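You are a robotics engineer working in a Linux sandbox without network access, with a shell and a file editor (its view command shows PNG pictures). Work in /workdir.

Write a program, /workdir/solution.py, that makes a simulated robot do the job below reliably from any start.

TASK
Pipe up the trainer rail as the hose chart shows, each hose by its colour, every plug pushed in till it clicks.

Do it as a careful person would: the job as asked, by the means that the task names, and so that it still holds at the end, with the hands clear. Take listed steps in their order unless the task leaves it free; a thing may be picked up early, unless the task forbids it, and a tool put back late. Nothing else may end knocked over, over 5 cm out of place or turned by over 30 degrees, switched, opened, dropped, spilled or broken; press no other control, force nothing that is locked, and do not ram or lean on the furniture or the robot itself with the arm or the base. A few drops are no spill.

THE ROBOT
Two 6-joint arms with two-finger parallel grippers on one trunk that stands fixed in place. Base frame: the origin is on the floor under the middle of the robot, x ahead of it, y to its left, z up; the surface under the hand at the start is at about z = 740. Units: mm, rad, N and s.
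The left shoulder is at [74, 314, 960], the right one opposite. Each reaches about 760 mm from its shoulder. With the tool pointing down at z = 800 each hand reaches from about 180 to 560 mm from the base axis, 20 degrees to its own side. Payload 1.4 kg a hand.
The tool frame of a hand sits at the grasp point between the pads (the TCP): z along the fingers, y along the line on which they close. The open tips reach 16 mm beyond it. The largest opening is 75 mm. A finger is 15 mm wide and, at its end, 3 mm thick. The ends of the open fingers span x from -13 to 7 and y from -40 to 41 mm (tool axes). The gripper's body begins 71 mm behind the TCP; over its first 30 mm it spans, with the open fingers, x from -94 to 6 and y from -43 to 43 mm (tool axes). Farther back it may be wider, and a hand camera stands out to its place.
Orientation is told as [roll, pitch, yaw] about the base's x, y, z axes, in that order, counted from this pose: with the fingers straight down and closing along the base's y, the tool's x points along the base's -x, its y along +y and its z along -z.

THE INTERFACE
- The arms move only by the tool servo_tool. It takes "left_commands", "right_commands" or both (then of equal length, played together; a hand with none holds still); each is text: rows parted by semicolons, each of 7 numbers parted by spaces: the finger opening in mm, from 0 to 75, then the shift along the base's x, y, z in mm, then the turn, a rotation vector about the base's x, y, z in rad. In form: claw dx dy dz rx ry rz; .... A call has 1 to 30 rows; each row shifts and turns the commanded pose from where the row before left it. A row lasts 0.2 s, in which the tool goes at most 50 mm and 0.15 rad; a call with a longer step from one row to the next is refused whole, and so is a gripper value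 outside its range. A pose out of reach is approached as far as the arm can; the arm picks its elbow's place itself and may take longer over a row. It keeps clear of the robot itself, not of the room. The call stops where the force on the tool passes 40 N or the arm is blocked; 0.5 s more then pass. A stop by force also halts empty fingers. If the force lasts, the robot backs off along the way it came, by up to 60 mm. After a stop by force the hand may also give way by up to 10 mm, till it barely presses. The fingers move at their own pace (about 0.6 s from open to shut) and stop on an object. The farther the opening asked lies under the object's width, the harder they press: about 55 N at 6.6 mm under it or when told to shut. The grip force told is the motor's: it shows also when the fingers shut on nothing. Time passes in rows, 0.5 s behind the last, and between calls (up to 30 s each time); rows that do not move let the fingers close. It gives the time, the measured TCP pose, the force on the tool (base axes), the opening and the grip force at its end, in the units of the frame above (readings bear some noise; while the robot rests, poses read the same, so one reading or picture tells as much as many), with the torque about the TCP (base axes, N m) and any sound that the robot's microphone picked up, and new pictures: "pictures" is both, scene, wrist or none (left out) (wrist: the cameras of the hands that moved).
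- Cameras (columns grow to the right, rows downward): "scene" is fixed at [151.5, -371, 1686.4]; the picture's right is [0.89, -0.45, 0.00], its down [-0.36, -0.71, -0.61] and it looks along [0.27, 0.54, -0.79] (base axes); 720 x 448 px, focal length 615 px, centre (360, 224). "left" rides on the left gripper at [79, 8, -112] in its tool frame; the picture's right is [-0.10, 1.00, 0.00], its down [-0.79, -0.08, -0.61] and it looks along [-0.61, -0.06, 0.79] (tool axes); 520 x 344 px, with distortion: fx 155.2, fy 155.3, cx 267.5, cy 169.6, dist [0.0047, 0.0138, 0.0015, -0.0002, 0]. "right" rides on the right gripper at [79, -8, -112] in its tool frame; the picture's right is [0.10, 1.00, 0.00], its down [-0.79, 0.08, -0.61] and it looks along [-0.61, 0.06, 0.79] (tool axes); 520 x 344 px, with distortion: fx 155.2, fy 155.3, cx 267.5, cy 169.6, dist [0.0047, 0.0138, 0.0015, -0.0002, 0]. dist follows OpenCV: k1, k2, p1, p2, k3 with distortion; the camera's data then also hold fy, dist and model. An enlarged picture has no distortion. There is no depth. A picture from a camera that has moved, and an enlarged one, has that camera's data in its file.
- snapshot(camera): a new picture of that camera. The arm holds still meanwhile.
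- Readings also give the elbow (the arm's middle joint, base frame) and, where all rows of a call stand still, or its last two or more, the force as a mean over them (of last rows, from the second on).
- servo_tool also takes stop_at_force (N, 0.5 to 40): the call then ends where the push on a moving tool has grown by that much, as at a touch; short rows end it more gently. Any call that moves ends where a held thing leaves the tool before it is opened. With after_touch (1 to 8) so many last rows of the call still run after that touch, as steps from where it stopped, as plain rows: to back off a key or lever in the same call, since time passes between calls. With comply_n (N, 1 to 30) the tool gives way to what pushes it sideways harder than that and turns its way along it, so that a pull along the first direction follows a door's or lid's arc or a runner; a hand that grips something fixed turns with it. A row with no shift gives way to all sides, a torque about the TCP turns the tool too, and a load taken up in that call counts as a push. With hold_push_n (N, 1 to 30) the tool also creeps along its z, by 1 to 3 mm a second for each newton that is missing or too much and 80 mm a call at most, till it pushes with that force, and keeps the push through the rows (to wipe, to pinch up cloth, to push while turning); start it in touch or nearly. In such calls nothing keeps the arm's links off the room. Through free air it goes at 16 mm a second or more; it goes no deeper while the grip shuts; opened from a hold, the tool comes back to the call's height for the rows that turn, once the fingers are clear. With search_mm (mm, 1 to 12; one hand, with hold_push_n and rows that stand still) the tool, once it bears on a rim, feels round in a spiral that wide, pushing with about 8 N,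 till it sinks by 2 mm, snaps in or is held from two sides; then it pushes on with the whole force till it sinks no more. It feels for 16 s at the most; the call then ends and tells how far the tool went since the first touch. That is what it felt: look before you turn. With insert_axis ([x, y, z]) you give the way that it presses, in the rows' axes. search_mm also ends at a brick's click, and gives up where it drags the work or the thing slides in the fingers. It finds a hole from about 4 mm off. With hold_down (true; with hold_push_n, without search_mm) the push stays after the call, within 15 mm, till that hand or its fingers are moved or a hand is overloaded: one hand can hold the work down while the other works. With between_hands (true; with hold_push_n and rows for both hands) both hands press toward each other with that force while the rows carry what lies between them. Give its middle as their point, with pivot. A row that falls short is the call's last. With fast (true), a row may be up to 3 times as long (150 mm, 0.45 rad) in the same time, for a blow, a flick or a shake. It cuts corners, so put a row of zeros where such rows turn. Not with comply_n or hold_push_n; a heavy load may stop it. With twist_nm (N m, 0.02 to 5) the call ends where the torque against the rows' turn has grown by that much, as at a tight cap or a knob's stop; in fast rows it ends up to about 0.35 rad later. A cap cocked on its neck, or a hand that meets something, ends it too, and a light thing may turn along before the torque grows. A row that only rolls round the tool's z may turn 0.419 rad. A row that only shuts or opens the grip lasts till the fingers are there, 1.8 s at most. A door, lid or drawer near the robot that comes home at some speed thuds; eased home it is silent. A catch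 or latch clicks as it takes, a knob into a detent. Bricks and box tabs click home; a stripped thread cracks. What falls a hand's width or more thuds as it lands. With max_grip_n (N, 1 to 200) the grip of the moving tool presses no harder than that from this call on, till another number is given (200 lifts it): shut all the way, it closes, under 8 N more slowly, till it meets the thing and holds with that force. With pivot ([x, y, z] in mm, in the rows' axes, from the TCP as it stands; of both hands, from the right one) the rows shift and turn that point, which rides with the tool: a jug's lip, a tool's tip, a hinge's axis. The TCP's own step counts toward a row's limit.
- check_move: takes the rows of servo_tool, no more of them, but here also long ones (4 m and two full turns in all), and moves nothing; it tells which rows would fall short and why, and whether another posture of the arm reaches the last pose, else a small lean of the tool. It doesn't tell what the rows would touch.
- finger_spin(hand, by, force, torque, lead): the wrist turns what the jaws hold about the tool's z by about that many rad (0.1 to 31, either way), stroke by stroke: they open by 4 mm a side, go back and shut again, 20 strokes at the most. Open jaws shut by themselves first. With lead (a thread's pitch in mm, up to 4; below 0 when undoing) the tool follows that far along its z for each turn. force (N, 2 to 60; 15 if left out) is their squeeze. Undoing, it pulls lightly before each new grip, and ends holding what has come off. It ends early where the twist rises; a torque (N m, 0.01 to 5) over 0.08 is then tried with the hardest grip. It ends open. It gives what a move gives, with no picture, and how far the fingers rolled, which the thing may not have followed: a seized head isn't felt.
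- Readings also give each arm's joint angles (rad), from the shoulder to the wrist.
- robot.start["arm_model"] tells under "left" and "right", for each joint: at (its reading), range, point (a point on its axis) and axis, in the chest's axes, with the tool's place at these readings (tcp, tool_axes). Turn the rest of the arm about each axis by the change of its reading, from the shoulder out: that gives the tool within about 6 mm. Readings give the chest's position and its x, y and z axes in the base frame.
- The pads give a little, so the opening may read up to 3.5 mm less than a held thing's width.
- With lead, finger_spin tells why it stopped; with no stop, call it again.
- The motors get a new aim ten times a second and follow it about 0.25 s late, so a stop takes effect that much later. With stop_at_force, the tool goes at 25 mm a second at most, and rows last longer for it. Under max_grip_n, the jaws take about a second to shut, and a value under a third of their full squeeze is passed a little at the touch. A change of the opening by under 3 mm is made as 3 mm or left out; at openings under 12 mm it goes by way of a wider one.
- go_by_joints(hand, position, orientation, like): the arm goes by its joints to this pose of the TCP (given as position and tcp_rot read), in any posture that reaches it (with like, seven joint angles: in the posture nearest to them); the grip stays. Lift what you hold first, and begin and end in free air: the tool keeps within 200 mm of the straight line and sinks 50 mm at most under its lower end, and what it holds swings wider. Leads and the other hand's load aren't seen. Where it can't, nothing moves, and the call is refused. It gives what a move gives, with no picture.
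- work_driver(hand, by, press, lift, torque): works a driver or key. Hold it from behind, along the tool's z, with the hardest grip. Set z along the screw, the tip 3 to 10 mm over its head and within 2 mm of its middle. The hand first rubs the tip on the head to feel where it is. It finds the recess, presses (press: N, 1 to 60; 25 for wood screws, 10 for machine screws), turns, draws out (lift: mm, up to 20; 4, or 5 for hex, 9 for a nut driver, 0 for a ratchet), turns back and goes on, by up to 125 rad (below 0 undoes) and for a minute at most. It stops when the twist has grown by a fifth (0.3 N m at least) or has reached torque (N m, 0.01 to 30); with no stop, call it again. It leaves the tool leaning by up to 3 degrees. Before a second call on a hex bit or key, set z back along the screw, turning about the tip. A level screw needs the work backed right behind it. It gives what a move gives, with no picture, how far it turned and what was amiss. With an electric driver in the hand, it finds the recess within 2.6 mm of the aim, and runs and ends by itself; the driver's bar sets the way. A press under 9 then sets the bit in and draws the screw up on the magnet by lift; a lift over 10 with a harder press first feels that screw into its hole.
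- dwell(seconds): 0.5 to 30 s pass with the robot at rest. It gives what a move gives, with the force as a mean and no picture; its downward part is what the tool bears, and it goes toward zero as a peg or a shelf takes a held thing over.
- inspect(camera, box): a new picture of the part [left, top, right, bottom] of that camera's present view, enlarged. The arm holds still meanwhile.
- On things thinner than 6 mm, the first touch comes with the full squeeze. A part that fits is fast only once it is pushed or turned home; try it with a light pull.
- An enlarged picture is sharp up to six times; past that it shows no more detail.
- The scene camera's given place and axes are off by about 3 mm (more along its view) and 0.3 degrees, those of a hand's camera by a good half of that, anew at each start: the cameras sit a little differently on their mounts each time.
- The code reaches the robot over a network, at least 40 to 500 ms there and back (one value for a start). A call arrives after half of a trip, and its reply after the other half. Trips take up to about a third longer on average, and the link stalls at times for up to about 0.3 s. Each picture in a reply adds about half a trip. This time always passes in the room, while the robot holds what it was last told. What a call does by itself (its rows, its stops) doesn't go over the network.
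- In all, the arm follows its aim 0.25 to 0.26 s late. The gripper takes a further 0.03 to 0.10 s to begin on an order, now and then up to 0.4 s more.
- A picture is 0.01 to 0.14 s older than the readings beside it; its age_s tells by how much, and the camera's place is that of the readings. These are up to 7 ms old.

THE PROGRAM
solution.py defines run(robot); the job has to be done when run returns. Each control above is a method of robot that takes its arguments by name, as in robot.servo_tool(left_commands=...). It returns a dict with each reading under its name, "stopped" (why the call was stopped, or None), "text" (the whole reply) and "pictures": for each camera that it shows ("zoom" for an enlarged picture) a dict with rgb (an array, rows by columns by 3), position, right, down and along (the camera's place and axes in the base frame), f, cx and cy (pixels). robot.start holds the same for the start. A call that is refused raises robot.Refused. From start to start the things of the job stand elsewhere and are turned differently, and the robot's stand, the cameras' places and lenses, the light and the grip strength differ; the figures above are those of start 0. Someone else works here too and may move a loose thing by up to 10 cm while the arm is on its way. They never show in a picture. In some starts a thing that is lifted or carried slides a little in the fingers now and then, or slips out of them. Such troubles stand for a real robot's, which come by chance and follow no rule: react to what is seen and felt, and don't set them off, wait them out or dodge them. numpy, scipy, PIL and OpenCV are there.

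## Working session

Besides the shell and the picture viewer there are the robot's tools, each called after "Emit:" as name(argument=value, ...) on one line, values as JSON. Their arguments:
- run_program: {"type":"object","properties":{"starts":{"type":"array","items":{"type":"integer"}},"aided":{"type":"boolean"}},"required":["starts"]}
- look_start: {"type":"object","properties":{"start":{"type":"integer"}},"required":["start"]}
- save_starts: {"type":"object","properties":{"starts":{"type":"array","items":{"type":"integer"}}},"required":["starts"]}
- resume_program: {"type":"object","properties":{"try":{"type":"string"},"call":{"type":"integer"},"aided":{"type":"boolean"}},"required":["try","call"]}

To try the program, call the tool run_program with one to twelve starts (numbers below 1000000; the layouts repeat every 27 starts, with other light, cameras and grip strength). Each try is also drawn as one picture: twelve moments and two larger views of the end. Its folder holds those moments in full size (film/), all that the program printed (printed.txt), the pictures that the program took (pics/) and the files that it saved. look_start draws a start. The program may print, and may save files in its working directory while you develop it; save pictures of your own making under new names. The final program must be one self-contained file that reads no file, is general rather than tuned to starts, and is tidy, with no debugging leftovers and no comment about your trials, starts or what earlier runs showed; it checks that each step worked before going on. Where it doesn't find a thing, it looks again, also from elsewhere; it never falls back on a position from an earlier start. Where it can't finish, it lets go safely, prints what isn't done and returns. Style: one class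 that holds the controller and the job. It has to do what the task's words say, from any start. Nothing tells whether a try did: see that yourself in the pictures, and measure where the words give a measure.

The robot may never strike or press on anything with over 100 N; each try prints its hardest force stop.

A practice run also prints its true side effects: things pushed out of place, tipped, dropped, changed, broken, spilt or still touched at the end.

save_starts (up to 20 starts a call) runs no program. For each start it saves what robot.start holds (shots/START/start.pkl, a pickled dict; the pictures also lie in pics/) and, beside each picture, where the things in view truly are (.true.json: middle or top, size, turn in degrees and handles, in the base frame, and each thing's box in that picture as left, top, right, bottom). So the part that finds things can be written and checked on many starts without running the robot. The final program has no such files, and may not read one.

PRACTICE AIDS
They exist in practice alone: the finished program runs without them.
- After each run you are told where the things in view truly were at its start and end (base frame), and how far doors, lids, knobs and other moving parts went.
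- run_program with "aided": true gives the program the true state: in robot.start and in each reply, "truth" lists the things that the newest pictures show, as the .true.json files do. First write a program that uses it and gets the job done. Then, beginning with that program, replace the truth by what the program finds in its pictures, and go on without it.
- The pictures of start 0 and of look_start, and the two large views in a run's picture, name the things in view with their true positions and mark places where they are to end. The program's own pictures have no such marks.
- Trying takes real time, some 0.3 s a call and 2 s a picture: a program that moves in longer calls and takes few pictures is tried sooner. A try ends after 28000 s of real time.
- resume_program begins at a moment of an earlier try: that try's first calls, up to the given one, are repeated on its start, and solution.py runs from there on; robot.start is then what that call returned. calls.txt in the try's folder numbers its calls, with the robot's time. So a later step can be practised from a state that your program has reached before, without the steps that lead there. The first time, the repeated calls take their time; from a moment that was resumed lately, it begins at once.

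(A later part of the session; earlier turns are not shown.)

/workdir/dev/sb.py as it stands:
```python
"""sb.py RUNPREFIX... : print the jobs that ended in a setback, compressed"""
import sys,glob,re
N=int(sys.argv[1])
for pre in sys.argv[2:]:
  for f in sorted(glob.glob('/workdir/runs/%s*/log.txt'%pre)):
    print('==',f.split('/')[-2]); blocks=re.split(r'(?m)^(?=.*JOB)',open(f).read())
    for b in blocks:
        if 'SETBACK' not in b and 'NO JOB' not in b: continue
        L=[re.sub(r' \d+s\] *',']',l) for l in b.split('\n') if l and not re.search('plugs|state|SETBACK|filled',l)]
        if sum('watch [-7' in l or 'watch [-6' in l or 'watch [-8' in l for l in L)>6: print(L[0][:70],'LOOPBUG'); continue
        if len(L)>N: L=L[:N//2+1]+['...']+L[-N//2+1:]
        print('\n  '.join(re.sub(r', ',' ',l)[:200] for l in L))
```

Emit:
run_program(starts=[27,32,42,45,46,48,49,50,51,52])

```text
start 27: the program ran to its end; ended at 880 s after 560 calls; force stops 0; side effects: none; picture: runs/032_start27/film.png
truly, at the start (base frame, mm): red hose middle [414.0, 102.0, 744.0]; red hose plug middle [504.0, 168.0, 748.0], turned -85.0 degrees; red hose plug middle [514.0, 52.0, 748.0], turned -85.0 degrees; blue hose middle [387.0, 297.0, 744.0]; blue hose plug middle [468.0, 363.0, 748.0], turned -85.0 degrees; blue hose plug middle [496.0, 250.0, 748.0], turned -88.0 degrees; yellow hose middle [392.0, 285.0, 746.0]; yellow hose plug middle [495.0, 321.0, 748.0], turned -103.0 degrees; yellow hose plug middle [475.0, 207.0, 748.0], turned -103.0 degrees; green hose middle [283.0, -120.0, 742.0]; green hose plug middle [389.0, -85.0, 748.0], turned -103.0 degrees; green hose plug middle [362.0, -198.0, 748.0], turned -103.0 degrees; black hose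 middle [326.0, 7.0, 744.0]; black hose plug middle [415.0, 74.0, 748.0], turned -84.0 degrees; black hose plug middle [428.0, -41.0, 748.0], turned -85.0 degrees
truly, at the end (base frame, mm): red hose middle [437.0, 380.0, 765.0]; red hose plug middle [531.0, 430.0, 782.0], turned -90.0 degrees; red hose plug middle [531.0, 330.0, 782.0], turned -90.0 degrees; blue hose middle [438.0, 208.0, 773.0]; blue hose plug middle [531.0, 280.0, 782.0], turned -90.0 degrees; blue hose plug middle [531.0, 150.0, 782.0], turned -90.0 degrees; yellow hose middle [448.0, 134.0, 769.0]; yellow hose plug middle [531.0, 230.0, 781.0], turned -90.0 degrees; yellow hose plug middle [531.0, 30.0, 782.0], turned -91.0 degrees; green hose middle [448.0, 0.0, 765.0]; green hose plug middle [531.0, 100.0, 782.0], turned -90.0 degrees; green hose plug middle [531.0, -100.0, 782.0], turned -90.0 degrees; black hose middle [446.0, -120.0, 775.0]; black hose plug middle [531.0, -220.0, 781.0], turned 90.0 degrees; black hose plug middle [531.0, -20.0, 782.0], turned 90.0 degrees
[560 880s] filled 10 setbacks 1 shifts 7 sounds snapsnapsnapsnapsnapsnapsnapsnapsnapsnap cpu 34

start 32: the program ran to its end; ended at 809 s after 470 calls; force stops 0; side effects: none; picture: runs/032_start32/film.png
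truly, at the start (base frame, mm): red hose middle [373.0, 185.0, 744.0]; red hose plug middle [465.0, 248.0, 748.0], turned -87.0 degrees; red hose plug middle [471.0, 132.0, 748.0], turned -87.0 degrees; blue hose middle [299.0, 414.0, 744.0]; blue hose plug middle [354.0, 511.0, 748.0], turned -61.0 degrees; blue hose plug middle [410.0, 410.0, 748.0], turned -61.0 degrees; yellow hose middle [306.0, 263.0, 746.0]; yellow hose plug middle [410.0, 303.0, 748.0], turned -100.0 degrees; yellow hose plug middle [391.0, 189.0, 748.0], turned -101.0 degrees; green hose middle [335.0, -129.0, 744.0]; green hose plug middle [435.0, -78.0, 748.0], turned -94.0 degrees; green hose plug middle [426.0, -193.0, 748.0], turned -94.0 degrees; black hose middle [288.0, 51.0, 744.0]; black hose plug middle [398.0, 73.0, 748.0], turned -110.0 degrees; black hose plug middle [358.0, -36.0, 748.0], turned -110.0 degrees
truly, at the end (base frame, mm): red hose middle [387.0, 380.0, 766.0]; red hose plug middle [481.0, 430.0, 782.0], turned -90.0 degrees; red hose plug middle [481.0, 330.0, 782.0], turned -90.0 degrees; blue hose middle [388.0, 214.0, 770.0]; blue hose plug middle [481.0, 280.0, 782.0], turned -90.0 degrees; blue hose plug middle [481.0, 150.0, 782.0], turned -90.0 degrees; yellow hose middle [397.0, 130.0, 771.0]; yellow hose plug middle [481.0, 30.0, 782.0], turned 90.0 degrees; yellow hose plug middle [481.0, 230.0, 782.0], turned 90.0 degrees; green hose middle [396.0, 1.0, 772.0]; green hose plug middle [481.0, 100.0, 782.0], turned -90.0 degrees; green hose plug middle [481.0, -100.0, 782.0], turned -90.0 degrees; black hose middle [396.0, -120.0, 776.0]; black hose plug middle [481.0, -220.0, 782.0], turned 90.0 degrees; black hose plug middle [481.0, -20.0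, 782.0], turned 90.0 degrees
[470 808s] filled 10 setbacks 0 shifts 3 sounds snapsnapsnapsnapsnapsnapsnapsnapsnapsnap cpu 30

start 42: the program ran to its end; ended at 758 s after 444 calls; force stops 0; side effects: none; picture: runs/032_start42/film.png
truly, at the start (base frame, mm): red hose middle [346.0, -48.0, 744.0]; red hose plug middle [450.0, -9.0, 748.0], turned -99.0 degrees; red hose plug middle [431.0, -120.0, 748.0], turned -102.0 degrees; blue hose middle [366.0, 312.0, 744.0]; blue hose plug middle [459.0, 374.0, 748.0], turned -88.0 degrees; blue hose plug middle [463.0, 258.0, 748.0], turned -88.0 degrees; yellow hose middle [294.0, 108.0, 741.0]; yellow hose plug middle [416.0, 154.0, 748.0], turned -91.0 degrees; yellow hose plug middle [349.0, 11.0, 753.0], turned -115.0 degrees; green hose middle [388.0, -277.0, 746.0]; green hose plug middle [477.0, -208.0, 748.0], turned -82.0 degrees; green hose plug middle [488.0, -323.0, 748.0], turned -83.0 degrees; black hose middle [414.0, -218.0, 744.0]; black hose plug middle [512.0, -163.0, 748.0], turned -91.0 degrees; black hose plug middle [507.0, -279.0, 748.0], turned -92.0 degrees
truly, at the end (base frame, mm): red hose middle [437.0, 230.0, 765.0]; red hose plug middle [531.0, 280.0, 782.0], turned -90.0 degrees; red hose plug middle [531.0, 180.0, 782.0], turned -90.0 degrees; blue hose middle [438.0, 64.0, 769.0]; blue hose plug middle [531.0, 130.0, 782.0], turned -90.0 degrees; blue hose plug middle [531.0, 0.0, 782.0], turned -90.0 degrees; yellow hose middle [447.0, -21.0, 770.0]; yellow hose plug middle [531.0, 80.0, 782.0], turned -90.0 degrees; yellow hose plug middle [531.0, -120.0, 782.0], turned -90.0 degrees; green hose middle [447.0, -150.0, 769.0]; green hose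 plug middle [531.0, -50.0, 782.0], turned -90.0 degrees; green hose plug middle [531.0, -250.0, 782.0], turned -90.0 degrees; black hose middle [447.0, -270.0, 766.0]; black hose plug middle [531.0, -170.0, 782.0], turned -90.0 degrees; black hose plug middle [531.0, -370.0, 782.0], turned -90.0 degrees
[444 758s] filled 10 setbacks 0 shifts 3 sounds snapsnapsnapsnapsnapsnapsnapsnapsnapsnap cpu 27

start 45: the program ran to its end; ended at 972 s after 643 calls; force stops 0; side effects: none; picture: runs/032_start45/film.png
truly, at the start (base frame, mm): red hose middle [372.0, 22.0, 744.0]; red hose plug middle [474.0, 67.0, 748.0], turned -98.0 degrees; red hose plug middle [459.0, -48.0, 748.0], turned -98.0 degrees; blue hose middle [348.0, 376.0, 744.0]; blue hose plug middle [460.0, 381.0, 748.0], turned -119.0 degrees; blue hose plug middle [403.0, 279.0, 748.0], turned -119.0 degrees; yellow hose middle [253.0, 33.0, 743.0]; yellow hose plug middle [312.0, 128.0, 748.0], turned -63.0 degrees; yellow hose plug middle [363.0, 24.0, 748.0], turned -63.0 degrees; green hose middle [287.0, -372.0, 744.0]; green hose plug middle [365.0, -293.0, 748.0], turned -76.0 degrees; green hose plug middle [393.0, -406.0, 748.0], turned -76.0 degrees; black hose middle [323.0, -199.0, 744.0]; black hose plug middle [372.0, -99.0, 748.0], turned -57.0 degrees; black hose plug middle [435.0, -196.0, 748.0], turned -57.0 degrees
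truly, at the end (base frame, mm): red hose middle [387.0, 280.0, 764.0]; red hose plug middle [481.0, 330.0, 782.0], turned -90.0 degrees; red hose plug middle [481.0, 230.0, 782.0], turned -90.0 degrees; blue hose middle [388.0, 115.0, 771.0]; blue hose plug middle [481.0, 50.0, 782.0], turned 90.0 degrees; blue hose plug middle [481.0, 180.0, 782.0], turned 90.0 degrees; yellow hose middle [397.0, 33.0, 783.0]; yellow hose plug middle [480.0, -70.0, 782.0], turned 90.0 degrees; yellow hose plug middle [481.0, 129.0, 782.0], turned 91.0 degrees; green hose middle [400.0, -92.0, 785.0]; green hose plug middle [481.0, -200.0, 782.0], turned 90.0 degrees; green hose plug middle [481.0, 0.0, 782.0], turned 90.0 degrees; black hose middle [397.0, -220.0, 769.0]; black hose plug middle [481.0, -120.0, 782.0], turned -90.0 degrees; black hose plug middle [481.0, -320.0, 782.0], turned -90.0 degrees
[643 972s] filled 10 setbacks 6 shifts 9 sounds snapsnapsnapsnapsnapsnapsnapsnapsnapsnap cpu 45

start 46: the program ran to its end; ended at 649 s after 468 calls; force stops 0; side effects: none; picture: runs/032_start46/film.png
truly, at the start (base frame, mm): red hose middle [420.0, -49.0, 746.0]; red hose plug middle [523.0, -1.0, 748.0], turned -95.0 degrees; red hose plug middle [506.0, -116.0, 748.0], turned -94.0 degrees; blue hose middle [445.0, 387.0, 744.0]; blue hose plug middle [557.0, 390.0, 748.0], turned -119.0 degrees; blue hose plug middle [500.0, 289.0, 748.0], turned -119.0 degrees; yellow hose middle [372.0, 178.0, 744.0]; yellow hose plug middle [483.0, 192.0, 748.0], turned -114.0 degrees; yellow hose plug middle [436.0, 86.0, 748.0], turned -114.0 degrees; green hose middle [315.0, -285.0, 744.0]; green hose plug middle [414.0, -234.0, 748.0], turned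 -94.0 degrees; green hose plug middle [406.0, -349.0, 748.0], turned -94.0 degrees; black hose middle [378.0, -131.0, 744.0]; black hose plug middle [476.0, -78.0, 748.0], turned -93.0 degrees; black hose plug middle [470.0, -194.0, 748.0], turned -93.0 degrees
truly, at the end (base frame, mm): red hose middle [437.0, 230.0, 765.0]; red hose plug middle [531.0, 280.0, 782.0], turned -90.0 degrees; red hose plug middle [531.0, 180.0, 782.0], turned -90.0 degrees; blue hose middle [438.0, 65.0, 767.0]; blue hose plug middle [531.0, 130.0, 782.0], turned -90.0 degrees; blue hose plug middle [531.0, 0.0, 782.0], turned -90.0 degrees; yellow hose middle [448.0, -20.0, 766.0]; yellow hose plug middle [531.0, 80.0, 782.0], turned -90.0 degrees; yellow hose plug middle [531.0, -120.0, 782.0], turned -90.0 degrees; green hose middle [447.0, -150.0, 769.0]; green hose plug middle [531.0, -50.0, 782.0], turned -90.0 degrees; green hose plug middle [531.0, -250.0, 782.0], turned -90.0 degrees; black hose middle [446.0, -270.0, 771.0]; black hose plug middle [531.0, -170.0, 782.0], turned -90.0 degrees; black hose plug middle [531.0, -370.0, 782.0], turned -90.0 degrees
[468 648s] filled 10 setbacks 0 shifts 4 sounds snapsnapsnapsnapsnapsnapsnapsnapsnapsnap cpu 30

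start 48: the program ran to its end; ended at 687 s after 487 calls; force stops 0; side effects: none; picture: runs/032_start48/film.png
truly, at the start (base frame, mm): red hose middle [387.0, 194.0, 744.0]; red hose plug middle [498.0, 210.0, 748.0], turned -113.0 degrees; red hose plug middle [452.0, 103.0, 748.0], turned -113.0 degrees; blue hose middle [288.0, 318.0, 742.0]; blue hose plug middle [347.0, 411.0, 748.0], turned -64.0 degrees; blue hose plug middle [400.0, 309.0, 749.0], turned -64.0 degrees; yellow hose middle [360.0, 314.0, 744.0]; yellow hose plug middle [455.0, 372.0, 748.0], turned -90.0 degrees; yellow hose plug middle [455.0, 256.0, 748.0], turned -90.0 degrees; green hose middle [325.0, -51.0, 744.0]; green hose plug middle [431.0, -22.0, 748.0], turned -108.0 degrees; green hose plug middle [400.0, -135.0, 748.0], turned -107.0 degrees; black hose middle [412.0, -61.0, 744.0]; black hose plug middle [513.0, -12.0, 748.0], turned -95.0 degrees; black hose plug middle [502.0, -127.0, 748.0], turned -95.0 degrees
truly, at the end (base frame, mm): red hose middle [437.0, 430.0, 765.0]; red hose plug middle [531.0, 480.0, 782.0], turned -90.0 degrees; red hose plug middle [531.0, 380.0, 782.0], turned -90.0 degrees; blue hose middle [437.0, 265.0, 774.0]; blue hose plug middle [531.0, 200.0, 782.0], turned 90.0 degrees; blue hose plug middle [531.0, 330.0, 782.0], turned 90.0 degrees; yellow hose middle [446.0, 179.0, 773.0]; yellow hose plug middle [531.0, 280.0, 782.0], turned -90.0 degrees; yellow hose plug middle [531.0, 80.0, 782.0], turned -90.0 degrees; green hose middle [447.0, 51.0, 772.0]; green hose plug middle [531.0, -50.0, 782.0], turned 90.0 degrees; green hose plug middle [531.0, 150.0, 782.0], turned 90.0 degrees; black hose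 middle [447.0, -69.0, 768.0]; black hose plug middle [531.0, 30.0, 782.0], turned -90.0 degrees; black hose plug middle [531.0, -170.0, 782.0], turned -90.0 degrees
[487 687s] filled 10 setbacks 0 shifts 3 sounds snapsnapsnapsnapsnapsnapsnapsnapsnapsnap cpu 30

start 49: the program ran to its end; ended at 595 s after 425 calls; force stops 0; side effects: none; picture: runs/032_start49/film.png
truly, at the start (base frame, mm): red hose middle [370.0, 119.0, 746.0]; red hose plug middle [500.0, 113.0, 748.0], turned -113.0 degrees; red hose plug middle [386.0, 9.0, 748.0], turned -136.0 degrees; blue hose middle [309.0, 292.0, 744.0]; blue hose plug middle [406.0, 346.0, 748.0], turned -92.0 degrees; blue hose plug middle [403.0, 231.0, 748.0], turned -92.0 degrees; yellow hose middle [358.0, 123.0, 744.0]; yellow hose plug middle [462.0, 168.0, 748.0], turned -94.0 degrees; yellow hose plug middle [445.0, 56.0, 748.0], turned -99.0 degrees; green hose middle [297.0, -257.0, 742.0]; green hose plug middle [409.0, -254.0, 748.0], turned -120.0 degrees; green hose plug middle [351.0, -355.0, 748.0], turned -120.0 degrees; black hose middle [388.0, -174.0, 744.0]; black hose plug middle [455.0, -84.0, 748.0], turned -68.0 degrees; black hose plug middle [498.0, -192.0, 748.0], turned -68.0 degrees
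truly, at the end (base frame, mm): red hose middle [437.0, 230.0, 765.0]; red hose plug middle [531.0, 280.0, 782.0], turned -90.0 degrees; red hose plug middle [531.0, 180.0, 782.0], turned -90.0 degrees; blue hose middle [482.0, 29.0, 776.0]; blue hose plug middle [531.0, 130.0, 782.0], turned -89.0 degrees; blue hose plug middle [531.0, 0.0, 782.0], turned 65.0 degrees; yellow hose middle [447.0, -20.0, 770.0]; yellow hose plug middle [531.0, 80.0, 782.0], turned -90.0 degrees; yellow hose plug middle [531.0, -120.0, 782.0], turned -90.0 degrees; green hose middle [448.0, -150.0, 766.0]; green hose plug middle [531.0, -50.0, 782.0], turned -90.0 degrees; green hose plug middle [531.0, -250.0, 782.0], turned -90.0 degrees; black hose middle [446.0, -270.0, 770.0]; black hose plug middle [531.0, -170.0, 782.0], turned -90.0 degrees; black hose plug middle [531.0, -370.0, 782.0], turned -90.0 degrees
[425 595s] filled 10 setbacks 0 shifts 2 sounds snapsnapsnapsnapsnapsnapsnapsnapsnapsnap cpu 26

start 50: the program ran to its end; ended at 678 s after 480 calls; force stops 0; side effects: none; picture: runs/032_start50/film.png
truly, at the start (base frame, mm): red hose middle [359.0, 115.0, 744.0]; red hose plug middle [456.0, 168.0, 748.0], turned -92.0 degrees; red hose plug middle [452.0, 52.0, 748.0], turned -92.0 degrees; blue hose middle [399.0, 552.0, 744.0]; blue hose plug middle [510.0, 540.0, 748.0], turned -128.0 degrees; blue hose plug middle [439.0, 448.0, 748.0], turned -128.0 degrees; yellow hose middle [342.0, 343.0, 744.0]; yellow hose plug middle [453.0, 343.0, 748.0], turned -121.0 degrees; yellow hose plug middle [394.0, 244.0, 748.0], turned -121.0 degrees; green hose middle [255.0, -276.0, 743.0]; green hose plug middle [317.0, -183.0, 748.0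], turned -65.0 degrees; green hose plug middle [366.0, -288.0, 748.0], turned -65.0 degrees; black hose middle [321.0, -19.0, 744.0]; black hose plug middle [431.0, -1.0, 748.0], turned -112.0 degrees; black hose plug middle [387.0, -109.0, 748.0], turned -112.0 degrees
truly, at the end (base frame, mm): red hose middle [387.0, 380.0, 765.0]; red hose plug middle [481.0, 430.0, 782.0], turned -90.0 degrees; red hose plug middle [481.0, 330.0, 782.0], turned -90.0 degrees; blue hose middle [388.0, 215.0, 772.0]; blue hose plug middle [481.0, 150.0, 782.0], turned 90.0 degrees; blue hose plug middle [481.0, 280.0, 782.0], turned 90.0 degrees; yellow hose middle [396.0, 130.0, 776.0]; yellow hose plug middle [481.0, 30.0, 782.0], turned 90.0 degrees; yellow hose plug middle [481.0, 230.0, 782.0], turned 90.0 degrees; green hose middle [396.0, 0.0, 777.0]; green hose plug middle [481.0, -100.0, 782.0], turned 90.0 degrees; green hose plug middle [481.0, 100.0, 782.0], turned 90.0 degrees; black hose middle [396.0, -119.0, 778.0]; black hose plug middle [481.0, -220.0, 782.0], turned 90.0 degrees; black hose plug middle [481.0, -20.0, 782.0], turned 90.0 degrees
[480 678s] filled 10 setbacks 0 shifts 4 sounds snapsnapsnapsnapsnapsnapsnapsnapsnapsnap cpu 34

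start 51: the program ran to its end; ended at 674 s after 444 calls; force stops 0; side effects: none; picture: runs/032_start51/film.png
truly, at the start (base frame, mm): red hose middle [323.0, -101.0, 745.0]; red hose plug middle [375.0, -5.0, 748.0], turned -58.0 degrees; red hose plug middle [434.0, -95.0, 748.0], turned -58.0 degrees; blue hose middle [277.0, 236.0, 744.0]; blue hose plug middle [343.0, 326.0, 748.0], turned -68.0 degrees; blue hose plug middle [387.0, 219.0, 748.0], turned -68.0 degrees; yellow hose middle [357.0, 25.0, 744.0]; yellow hose plug middle [451.0, 85.0, 748.0], turned -89.0 degrees; yellow hose plug middle [454.0, -31.0, 748.0], turned -89.0 degrees; green hose middle [342.0, -315.0, 746.0]; green hose plug middle [401.0, -222.0, 748.0], turned -66.0 degrees; green hose plug middle [455.0, -327.0, 748.0], turned -64.0 degrees; black hose middle [343.0, -218.0, 744.0]; black hose plug middle [440.0, -166.0, 748.0], turned -91.0 degrees; black hose plug middle [437.0, -275.0, 748.0], turned -92.0 degrees
truly, at the end (base frame, mm): red hose middle [386.0, 230.0, 774.0]; red hose plug middle [481.0, 180.0, 782.0], turned 90.0 degrees; red hose plug middle [481.0, 280.0, 782.0], turned 90.0 degrees; blue hose middle [388.0, 64.0, 768.0]; blue hose plug middle [481.0, 130.0, 782.0], turned -90.0 degrees; blue hose plug middle [481.0, 0.0, 782.0], turned -90.0 degrees; yellow hose middle [397.0, -20.0, 767.0]; yellow hose plug middle [481.0, 80.0, 782.0], turned -90.0 degrees; yellow hose plug middle [481.0, -120.0, 782.0], turned -90.0 degrees; green hose middle [396.0, -150.0, 776.0]; green hose plug middle [481.0, -250.0, 782.0], turned 90.0 degrees; green hose plug middle [481.0, -50.0, 782.0], turned 90.0 degrees; black hose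 middle [397.0, -270.0, 769.0]; black hose plug middle [481.0, -170.0, 782.0], turned -90.0 degrees; black hose plug middle [481.0, -370.0, 782.0], turned -90.0 degrees
[444 674s] filled 10 setbacks 0 shifts 3 sounds snapsnapsnapsnapsnapsnapsnapsnapsnapsnap cpu 29

start 52: the program ran to its end; ended at 700 s after 452 calls; force stops 0; side effects: none; picture: runs/032_start52/film.png
truly, at the start (base frame, mm): red hose middle [372.0, 29.0, 745.0]; red hose plug middle [489.0, 34.0, 748.0], turned -117.0 degrees; red hose plug middle [420.0, -70.0, 748.0], turned -120.0 degrees; blue hose middle [388.0, 294.0, 744.0]; blue hose plug middle [429.0, 397.0, 748.0], turned -53.0 degrees; blue hose plug middle [499.0, 305.0, 748.0], turned -53.0 degrees; yellow hose middle [293.0, 86.0, 745.0]; yellow hose plug middle [398.0, 127.0, 748.0], turned -98.0 degrees; yellow hose plug middle [376.0, 13.0, 748.0], turned -101.0 degrees; green hose middle [383.0, -358.0, 744.0]; green hose plug middle [491.0, -330.0, 748.0], turned -107.0 degrees; green hose plug middle [458.0, -441.0, 748.0], turned -107.0 degrees; black hose middle [401.0, -81.0, 744.0]; black hose plug middle [488.0, -11.0, 748.0], turned -83.0 degrees; black hose plug middle [503.0, -126.0, 748.0], turned -82.0 degrees
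truly, at the end (base frame, mm): red hose middle [437.0, 280.0, 765.0]; red hose plug middle [531.0, 330.0, 782.0], turned -90.0 degrees; red hose plug middle [531.0, 230.0, 782.0], turned -90.0 degrees; blue hose middle [438.0, 114.0, 770.0]; blue hose plug middle [531.0, 180.0, 782.0], turned -90.0 degrees; blue hose plug middle [531.0, 50.0, 782.0], turned -90.0 degrees; yellow hose middle [447.0, 30.0, 770.0]; yellow hose plug middle [531.0, 130.0, 782.0], turned -90.0 degrees; yellow hose plug middle [531.0, -70.0, 782.0], turned -90.0 degrees; green hose middle [447.0, -101.0, 769.0]; green hose plug middle [531.0, 0.0, 782.0], turned -90.0 degrees; green hose plug middle [531.0, -200.0, 782.0], turned -90.0 degrees; black hose middle [447.0, -220.0, 767.0]; black hose plug middle [531.0, -120.0, 782.0], turned -90.0 degrees; black hose plug middle [531.0, -320.0, 782.0], turned -90.0 degrees
[452 700s] filled 10 setbacks 0 shifts 4 sounds snapsnapsnapsnapsnapsnapsnapsnapsnapsnap cpu 28
```

View /workdir/runs/032_start49/film.png

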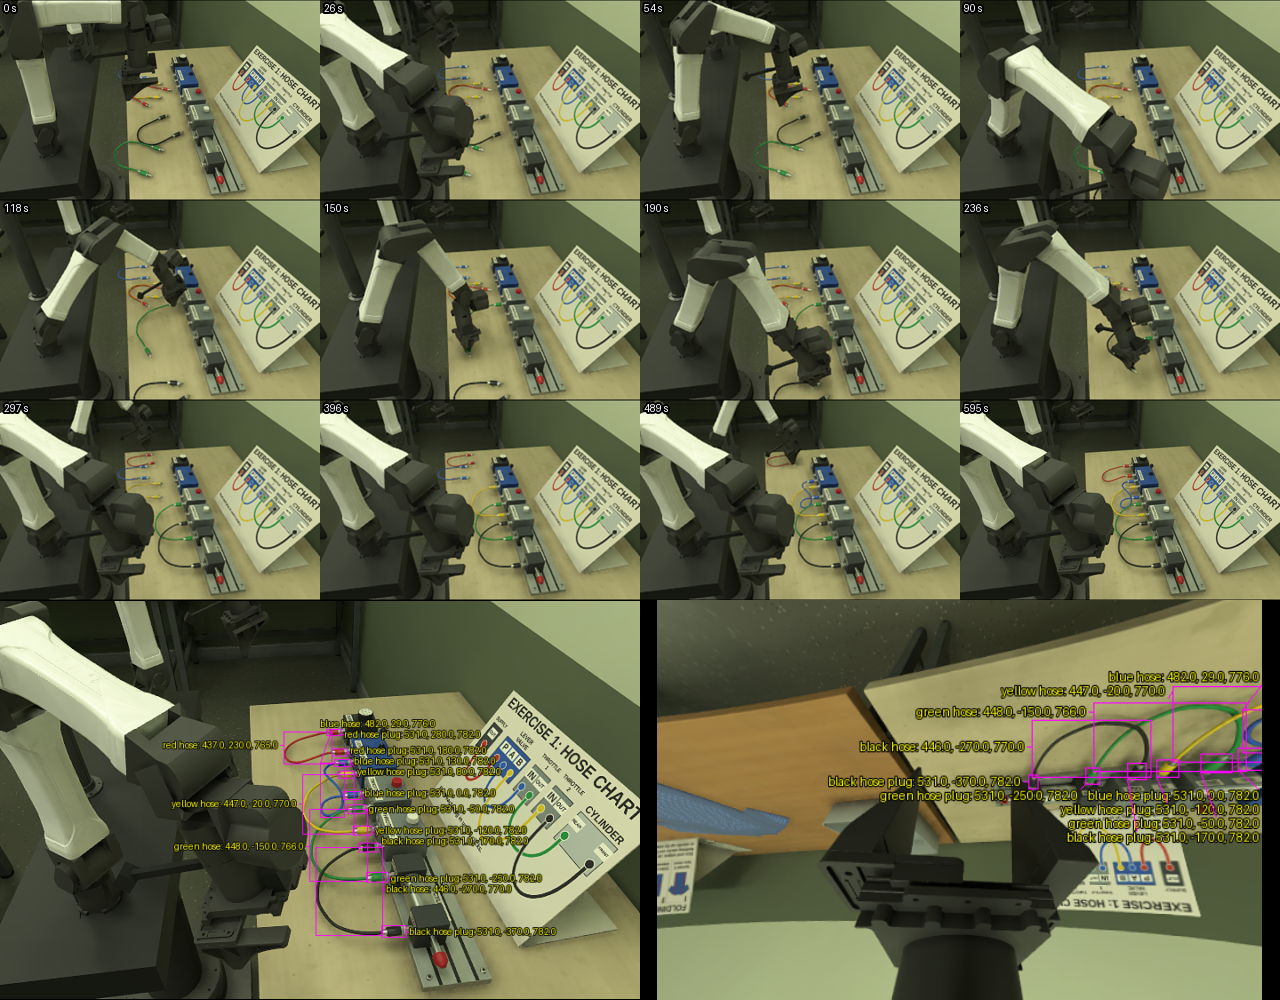

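```bash
cd /workdir; python3 dev/sb.py 10 032 | cut -c1-260 | head -90
```

```text
== 032_start27
[330]JOB blue (-123 -273 8 a-23) left P 0.15 along r25  -> (-215 -293 8 a0) cost 52 cpu 0.2
  [335]servo pick lag [2.0 2.0 9.0] F [-0.8 0.4 7.8] []
  [336]servo pick lag [11.0 1.0 10.0] F [0.6 -1.0 4.5] []
  [336]pick True reg 55/57 d0.4 gap 3.4 tool (-115 -271 23 a148) pad [8.9 -0.1 4.6]
  [337]servo carry lag [15.0 -4.0 -3.0] F [1.8 -0.7 -1.3] []
  [338]servo carry lag [67.0 20.0 7.0] F [12.9 6.0 -3.1] []
  [339]servo carry lag [-6.0 8.0 0.0] F [-2.1 2.4 1.7] []
  [339]carry FAILED gap 3.2
  [340]servo carry lag [-6.0 9.0 1.0] F [-1.1 0.0 0.6] []
[363]NO JOB
  [367]depth 4 None share 0.00 reg 267/272 d1.0
  [371]depth 4 None share 0.00 reg 296/299 d1.1
  [375]depth 4 None share 0.00 reg 262/265 d1.4
  [378]depth 4 None share 0.00 reg 283/288 d1.1
== 032_start32
== 032_start42
== 032_start45
[376]JOB blue (-141 -81 6 a46) left P 0.5 along 0  -> 4 cost 0 cpu 0.1
  [381]pick True reg 85/86 d0.5 gap 15.2 tool (-146 -84 17 a-131) pad [-0.9 -0.1 -0.8]
  [387]watch [-17.9 -0.8 6.2] share 0.39 reg 220/243 d1.0 pad [-3.0 0.3 -4.3] P 0.56 trim [0.0 0.0 0.0]
  [390]watch [-8.7 -0.1 0.6] share 0.39 reg 205/213 d0.5 pad [-2.9 0.6 -4.6] P 0.56 trim [0.0 0.0 0.0]
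[402]JOB blue (-131 -253 6 a-41) left P 0.5 along 0  -> 4 cost 8 cpu 0.0
  [406]servo pick lag [8.0 -5.0 6.0] F [-0.5 1.5 2.9] []
  [407]servo pick lag [7.0 -5.0 5.0] F [-0.8 0.8 1.9] []
  [407]pick True reg 82/93 d0.7 gap 13.9 tool (-129 -254 21 a140) pad [8.6 0.1 3.5]
  [412]watch [-17.2 -0.3 -1.4] share 0.48 reg 224/241 d1.1 pad [7.0 0.5 1.3] P 0.64 trim [0.0 0.0 0.0]
[422]JOB blue (-132 -347 7 a-61) right P 0.5 along 0  -> 4 cost 7 cpu 0.1
  [429]pick False reg 76/96 d1.4 gap 17.1 tool (-133 -342 20 a118) pad [3.5 -0.0 0.5]
[439]JOB blue (-128 -346 5 a-61) left P 0.62 along -4  -> 4 cost 39 cpu 0.1
  [444]pick True reg 104/115 d0.7 gap 13.9 tool (-134 -339 17 a119) pad [-2.2 0.0 0.3]
  [446]servo carry lag [-6.0 -22.0 1.0] F [-1.3 -3.3 -0.4] []
  [447]carry FAILED gap 13.9
[455]JOB blue (-126 -346 6 a-62) right P 0.5 along 0  -> 4 cost 55 cpu 0.1
  [462]pick True reg 68/86 d1.4 gap 14.3 tool (-131 -341 20 a121) pad [1.6 -0.0 0.4]
  [463]servo carry lag [4.0 -2.0 -10.0] F [1.6 -0.5 -2.6] []
  [464]servo carry lag [-11.0 -28.0 -12.0] F [-3.4 -4.6 -0.2] []
  [465]carry FAILED gap 13.9
  [467]servo carry lag [5.0 -2.0 -8.0] F [2.0 -0.1 -0.9] []
[475]JOB blue (-139 -317 8 a-57) left P 0.15 along r10  -> (-95 -294 8 a34) cost 71 cpu 0.2
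  [480]pick True reg 89/91 d0.7 gap 4.3 tool (-138 -318 18 a119) pad [3.5 0.0 -0.8]
  [481]servo carry lag [7.0 -3.0 -5.0] F [2.1 -0.3 -1.2] []
  [482]servo carry lag [2.0 -31.0 -4.0] F [0.0 -5.6 -3.4] []
  [483]carry FAILED gap 4.3
== 032_start46
== 032_start48
== 032_start49
== 032_start50
== 032_start51
== 032_start52
```

```bash
cd /workdir; cat dev/vw.py | head -50; grep -n "depth 4\|JOB blue\|depth 2" runs/032_start49/log.txt | cut -c1-200; sed -n '/\[3[0-9][0-9] /,$p' runs/032_start45/log.txt | grep -v "servo" | cut -c1-250 | head -90
```

```text
"""vw.py RUN map [states] | RUN calls a b c"""
import pickle,sys,glob
from sol import *
def loadv(v):
    v=dict(v); rgb=cv2.imdecode(v['png'],1).astype(np.float32); v['rgb']=rgb; v['soft']=cv2.GaussianBlur(rgb,(0,0),.7); v['tints']={}; v['hidden']=np.zeros(rgb.shape[:2],np.float32)
    v['grey']=v['soft'][...,:2].mean(2)
    for sd in (1,-1): paint_out(v,apply(v['tool'],finger_points(v['gap'],sd)))
    for plug in [in_port(p,HOME) for p in v['filled']]+([v['tool']@v['held']['frame']] if v['held'] else []):
        if depth(v,plug[:3,3])>60:
            for c,_ in PLUG_PARTS: paint_out(v,apply(plug,c*[1,1.2,1.2]))
    return v
def load(run):
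    return pickle.load(open(glob.glob('/workdir/runs/%s*/views.pkl'%run)[0],'rb'))
def mosaic(D,call,sc=1.6):
    V={}
    for v in D['views']:
        if v['tag']=='survey' and v['call']<=call: V[np.abs(STATIONS-v['pose'][1,3]).argmin()]=v
    xs,ys=np.mgrid[50:-290:-sc,270:-890:-sc]; P=np.stack([xs,ys,0*xs+5],-1); out=np.zeros(xs.shape+(3,),np.uint8); k=np.abs(ys[0][:,None]-STATIONS).argmin(1)
    for i,v in V.items():
        v=dict(v,rgb=cv2.imdecode(v['png'],1))
        if (k==i).any(): out[:,k==i]=sample(v['rgb'],project(v,P[:,k==i]))
    return np.ascontiguousarray(out)
def grid(ims,cols):
    ims=ims+[0*ims[0]]*(-len(ims)%cols); return np.vstack([np.hstack(ims[k:k+cols]) for k in range(0,len(ims),cols)])
def shot(v):
    v=loadv(v); im=np.ascontiguousarray(v['rgb'].astype(np.uint8))
    if 'plug' in v:
        pts,_=body_border(v,v['plug'])
        for p in project(v,apply(v['plug'],np.vstack([pts,[[32,0,0]]]))): cv2.circle(im,tuple(int(round(a-.5)) for a in p),0,(255,0,255),-1)
    im=np.ascontiguousarray(im[::-1,::-1]); cv2.putText(im,'%d %s'%(v['call'],v['tag']),(3,14),0,.5,(255,255,255)); return cv2.resize(im,(520,346))
if __name__=='__main__':
    D=load(sys.argv[1])
    if sys.argv[2]=='map':
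        ks=list(map(int,sys.argv[3:])) or range(0,len(D['states'])-1,2); ims=[]
        for k in ks:
            st=D['states'][k+1]; im=mosaic(D,st['calls']); cv2.putText(im,'state %d call %d'%(k,st['calls']),(3,14),0,.5,(255,255,255)); ims.append(im)
        out=grid(ims,2)
    else:
        cs=list(map(int,sys.argv[3:]))
        out=grid([shot(min(D['views'],key=lambda v:abs(v['call']-c))) for c in cs],min(3,len(cs)))
    cv2.imwrite('/workdir/dev/m.png',out[...,::-1])
80:[274 399s] JOB blue (-141 67 7 a-2) left P 0.5 along 0  -> 2 cost 12 cpu 0.2
87:[298 432s]   depth 2 15.1 share 0.61 reg 296/303 d0.8
90:[306 443s] JOB blue (-114 -78 8 a65) left P 0.62 along 0  -> 4 cost 2 cpu 0.0
97:[329 474s]   depth 4 14.9 share 0.93 reg 237/242 d1.2
120:[399 564s]   depth 2 15.4 share 0.66 reg 229/233 d0.2
122:[405 568s]   depth 4 15.2 share 0.97 reg 246/250 d0.8
[302 457s]   watch [8.5, 0.0, 0.4] share 0.81 reg 247/264 d0.9 pad [-0.0, 0.1, -0.8] P 0.50 trim [0.0, 0.4, -0.5]
[303 462s]   push (21, -4, 0) True tip [15.5, 0.9, 0.7]
[308 466s]   depth 3 15.1 share 0.98 reg 321/328 d0.5
[308 466s] --- state 20
[314 474s] plugs red[-61, 59](-88 -55 7 a2)(-97 59 7 a2) blu[87, 188](-91 134 7 a-43)(-97 95 6 a11) missing 0
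[314 474s] JOB blue (-226 163 8 a-115) left P 0.15 along r170 back -> slot -130 yaw -1.6 cost 20 cpu 0.1
[319 482s]   pick True reg FAIL 0/0 d0.0 gap 4.3 tool (-225 164 18 a-120) pad [-2.9, -0.0, -0.2]
[325 501s] --- state 22
[333 512s] plugs red[-60, 59](-97 59 8 a1)(-88 -55 7 a1) blu[-182, -72](-87 -120 7 a-35)(-98 -178 6 a5) missing 0
[333 512s] JOB blue (-87 -120 7 a-35) left P 0.5 along 0  -> 2 cost 27 cpu 0.2
[338 519s]   pick True reg 141/151 d0.8 gap 14.3 tool (-92 -118 16 a145) pad [0.7, -0.0, -0.6]
[343 526s]   watch [-18.6, -1.7, -0.7] share 0.88 reg 245/268 d1.0 pad [0.7, 0.3, -0.7] P 0.50 trim [0.0, 0.0, 0.0]
[346 528s]   watch [-6.8, -0.2, -0.8] share 0.90 reg 254/273 d0.2 pad [1.0, 0.3, -0.1] P 0.49 trim [0.0, 0.0, 0.0]
[349 531s]   watch [7.6, -0.3, -0.1] share 0.78 reg 247/260 d0.5 pad [0.7, -0.0, -0.4] P 0.49 trim [0.0, 0.1, 0.6]
[350 536s]   push (21, -4, 0) True tip [16.0, -0.4, -0.1]
[355 540s]   depth 2 15.4 share 0.61 reg 304/312 d0.5
[355 540s] --- state 24
[361 548s] plugs red[-61, 59](-97 59 7 a0)(-88 -55 7 a2) blu[-222, -138](-59 -203 7 a17) missing 0
[361 548s] JOB blue (-131 -222 8 a6) left P 0.15 along r55  -> (-170 -102 8 a0) cost 73 cpu 0.2
[366 555s]   pick True reg 140/144 d0.5 gap 3.7 tool (-132 -224 17 a-178) pad [2.0, -0.0, -1.3]
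[372 566s] --- state 26
[376 570s] plugs red[-60, 59](-88 -55 6 a2)(-97 59 7 a0) blu[-191, -81](-141 -81 6 a46) missing 0
[376 570s] JOB blue (-141 -81 6 a46) left P 0.5 along 0  -> 4 cost 0 cpu 0.1
[381 577s]   pick True reg 85/86 d0.5 gap 15.2 tool (-146 -84 17 a-131) pad [-0.9, -0.1, -0.8]
[387 585s]   watch [-17.9, -0.8, 6.2] share 0.39 reg 220/243 d1.0 pad [-3.0, 0.3, -4.3] P 0.56 trim [0.0, 0.0, 0.0]
[390 588s]   watch [-8.7, -0.1, 0.6] share 0.39 reg 205/213 d0.5 pad [-2.9, 0.6, -4.6] P 0.56 trim [0.0, 0.0, 0.0]
[396 599s]   SETBACK
[396 599s] --- state 28
[402 606s] plugs red[-56, 59](-97 59 7 a2)(-89 -53 5 a2) blu[-253, -114](-131 -253 6 a-41) missing 0
[402 606s] JOB blue (-131 -253 6 a-41) left P 0.5 along 0  -> 4 cost 8 cpu 0.0
[407 613s]   pick True reg 82/93 d0.7 gap 13.9 tool (-129 -254 21 a140) pad [8.6, 0.1, 3.5]
[412 620s]   watch [-17.2, -0.3, -1.4] share 0.48 reg 224/241 d1.1 pad [7.0, 0.5, 1.3] P 0.64 trim [0.0, 0.0, 0.0]
[418 631s]   SETBACK
[418 631s] --- state 30
[422 636s] plugs red[-56, 59](-97 59 7 a2)(-89 -53 5 a2) blu[-347, -161](-132 -347 7 a-61) missing 0
[422 636s] JOB blue (-132 -347 7 a-61) right P 0.5 along 0  -> 4 cost 7 cpu 0.1
[429 654s]   pick False reg 76/96 d1.4 gap 17.1 tool (-133 -342 20 a118) pad [3.5, -0.0, 0.5]
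[431 657s]   SETBACK
[431 657s] --- state 32
[439 671s] plugs red[-56, 59](-90 -51 6 a1)(-97 59 7 a2) blu[-346, -162](-128 -346 5 a-61) missing 0
[439 671s] JOB blue (-128 -346 5 a-61) left P 0.62 along -4  -> 4 cost 39 cpu 0.1
[444 678s]   pick True reg 104/115 d0.7 gap 13.9 tool (-134 -339 17 a119) pad [-2.2, 0.0, 0.3]
[447 688s]   carry FAILED gap 13.9
[449 691s]   SETBACK
[449 691s] --- state 34
[455 699s] plugs red[-55, 59](-97 59 7 a2)(-89 -53 5 a2) blu[-346, -162](-126 -346 6 a-62) missing 0
[455 699s] JOB blue (-126 -346 6 a-62) right P 0.5 along 0  -> 4 cost 55 cpu 0.1
[462 713s]   pick True reg 68/86 d1.4 gap 14.3 tool (-131 -341 20 a121) pad [1.6, -0.0, 0.4]
[465 722s]   carry FAILED gap 13.9
[467 725s]   SETBACK
[467 725s] --- state 36
[475 739s] plugs red[-56, 59](-91 -51 7 a2)(-97 59 7 a2) blu[-343, -160](-123 -343 5 a-61) missing 0
[475 739s] JOB blue (-139 -317 8 a-57) left P 0.15 along r10  -> (-95 -294 8 a34) cost 71 cpu 0.2
[480 746s]   pick True reg 89/91 d0.7 gap 4.3 tool (-138 -318 18 a119) pad [3.5, 0.0, -0.8]
[483 758s]   carry FAILED gap 4.3
[485 761s]   SETBACK
[485 761s] --- state 38
[491 769s] plugs red[-55, 59](-97 59 7 a2)(-89 -53 5 a2) blu[-344, -162](-118 -344 6 a-57) missing 0
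[491 769s] JOB blue (-151 -294 8 a-57) left P 0.15 along r40  -> (-130 -294 8 a0) cost 87 cpu 0.2
[496 777s]   pick True reg 93/95 d0.9 gap 4.0 tool (-154 -295 18 a127) pad [1.1, -0.0, -0.8]
[501 787s] --- state 40
[507 794s] plugs red[-56, 59](-97 59 7 a2)(-91 -51 7 a2) blu[-339, -169](-79 -339 7 a-39)<yel missing 0
[507 794s] JOB blue (-147 -279 8 a-43) left P 0.15 along r70  -> (-160 -279 8 a0) cost 104 cpu 0.2
[512 801s]   pick True reg 67/67 d0.4 gap 4.0 tool (-149 -280 17 a129) pad [1.8, -0.0, -1.0]
[517 811s] --- state 42
[523 819s] plugs red[-56, 59](-97 59 7 a2)(-90 -51 7 a1) blu[-292, -144](-96 -292 7 a-32)<yel missing 0
[523 819s] JOB blue (-96 -292 7 a-32) right P 0.62 along 0  -> 4 cost 94 cpu 0.2
[530 833s]   pick True reg 79/106 d0.5 gap 13.9 tool (-104 -289 19 a148) pad [-0.1, -0.0, 1.7]
[535 839s]   watch [-20.4, -1.4, -2.6] share 0.61 reg 183/222 d1.4 pad [0.1, 0.0, 1.9] P 0.63 trim [0.0, 0.0, 0.0]
[538 841s]   watch [-7.5, -1.0, -1.6] share 0.55 reg 164/211 d0.4 pad [0.3, 0.1, 2.2] P 0.63 trim [0.0, 0.0, 0.0]
[541 845s]   watch [4.3, 0.1, -0.1] share 0.61 reg 167/197 d1.6 pad [0.0, 0.3, 1.8] P 0.62 trim [0.0, 0.7, 1.1]
[542 850s]   push (21, -4, 0) True tip [15.6, 0.2, -0.2]
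[547 854s]   depth 4 14.9 share 0.94 reg 228/241 d1.3
[547 854s] --- state 44
[555 868s] plugs red[-56, 59](-97 59 7 a2)(-89 -53 5 a2) missing 0
[555 868s] JOB red (-89 -53 5 a2) left P 0.5 along 0  -> 1 cost 0 cpu 0.3
[560 874s]   pick True reg 67/75 d0.3 gap 13.9 tool (-97 -52 17 a-179) pad [0.8, 0.0, -0.7]
[565 880s]   watch [-17.9, -1.5, -0.5] share 0.83 reg 181/192 d0.5 pad [0.5, 0.3, -1.2] P 0.50 trim [0.0, 0.0, 0.0]
[568 882s]   watch [-8.3, 0.3, -0.9] share 0.83 reg 179/192 d0.2 pad [0.5, 0.3, -1.0] P 0.50 trim [0.0, 0.0, 0.0]
[571 885s]   watch [3.3, -0.1, 0.6] share 0.83 reg 179/184 d0.5 pad [0.5, -0.4, -1.0] P 0.50 trim [0.0, -0.2, 0.6]
[572 890s]   push (21, -4, 0) True tip [13.9, 0.3, 0.4]
[578 896s]   depth 1 15.0 share 0.97 reg 232/233 d0.4
[578 896s] --- state 46
[582 901s] plugs red[-101, 55](-91 55 5 a31) missing 0
[582 901s] JOB red (-91 55 5 a31) left P 0.5 along 0  -> 0 cost 0 cpu 0.1
[588 910s]   pick True reg 64/64 d0.5 gap 14.3 tool (-99 53 17 a-149) pad [1.3, -0.0, -1.0]
[593 916s]   watch [-18.0, 2.6, -1.9] share 0.64 reg 143/150 d0.6 pad [0.7, 0.3, -1.9] P 0.51 trim [0.0, 0.0, 0.0]
[596 918s]   watch [-7.6, 1.6, -2.0] share 0.67 reg 126/131 d0.1 pad [0.9, 0.1, -1.6] P 0.51 trim [0.0, 0.0, 0.0]
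[599 921s]   watch [-2.5, -0.3, -4.9] share 0.67 reg 134/140 d0.4 pad [0.8, -0.2, -1.8] P 0.51 trim [0.0, -1.1, 1.4]
[602 925s]   watch [6.5, 0.1, 1.1] share 0.68 reg 108/114 d0.2 pad [0.8, -0.7, -1.7] P 0.51 trim [0.0, -0.9, 3.5]
```

```bash
cd /workdir/dev; python3 vw.py 032_start45 map 24 26 28 30 32 34 36 38 40 42; cp m.png m1.png; python3 vw.py 032_start45 calls 379 381 386 389 405 411
```

```text
(no output)
```

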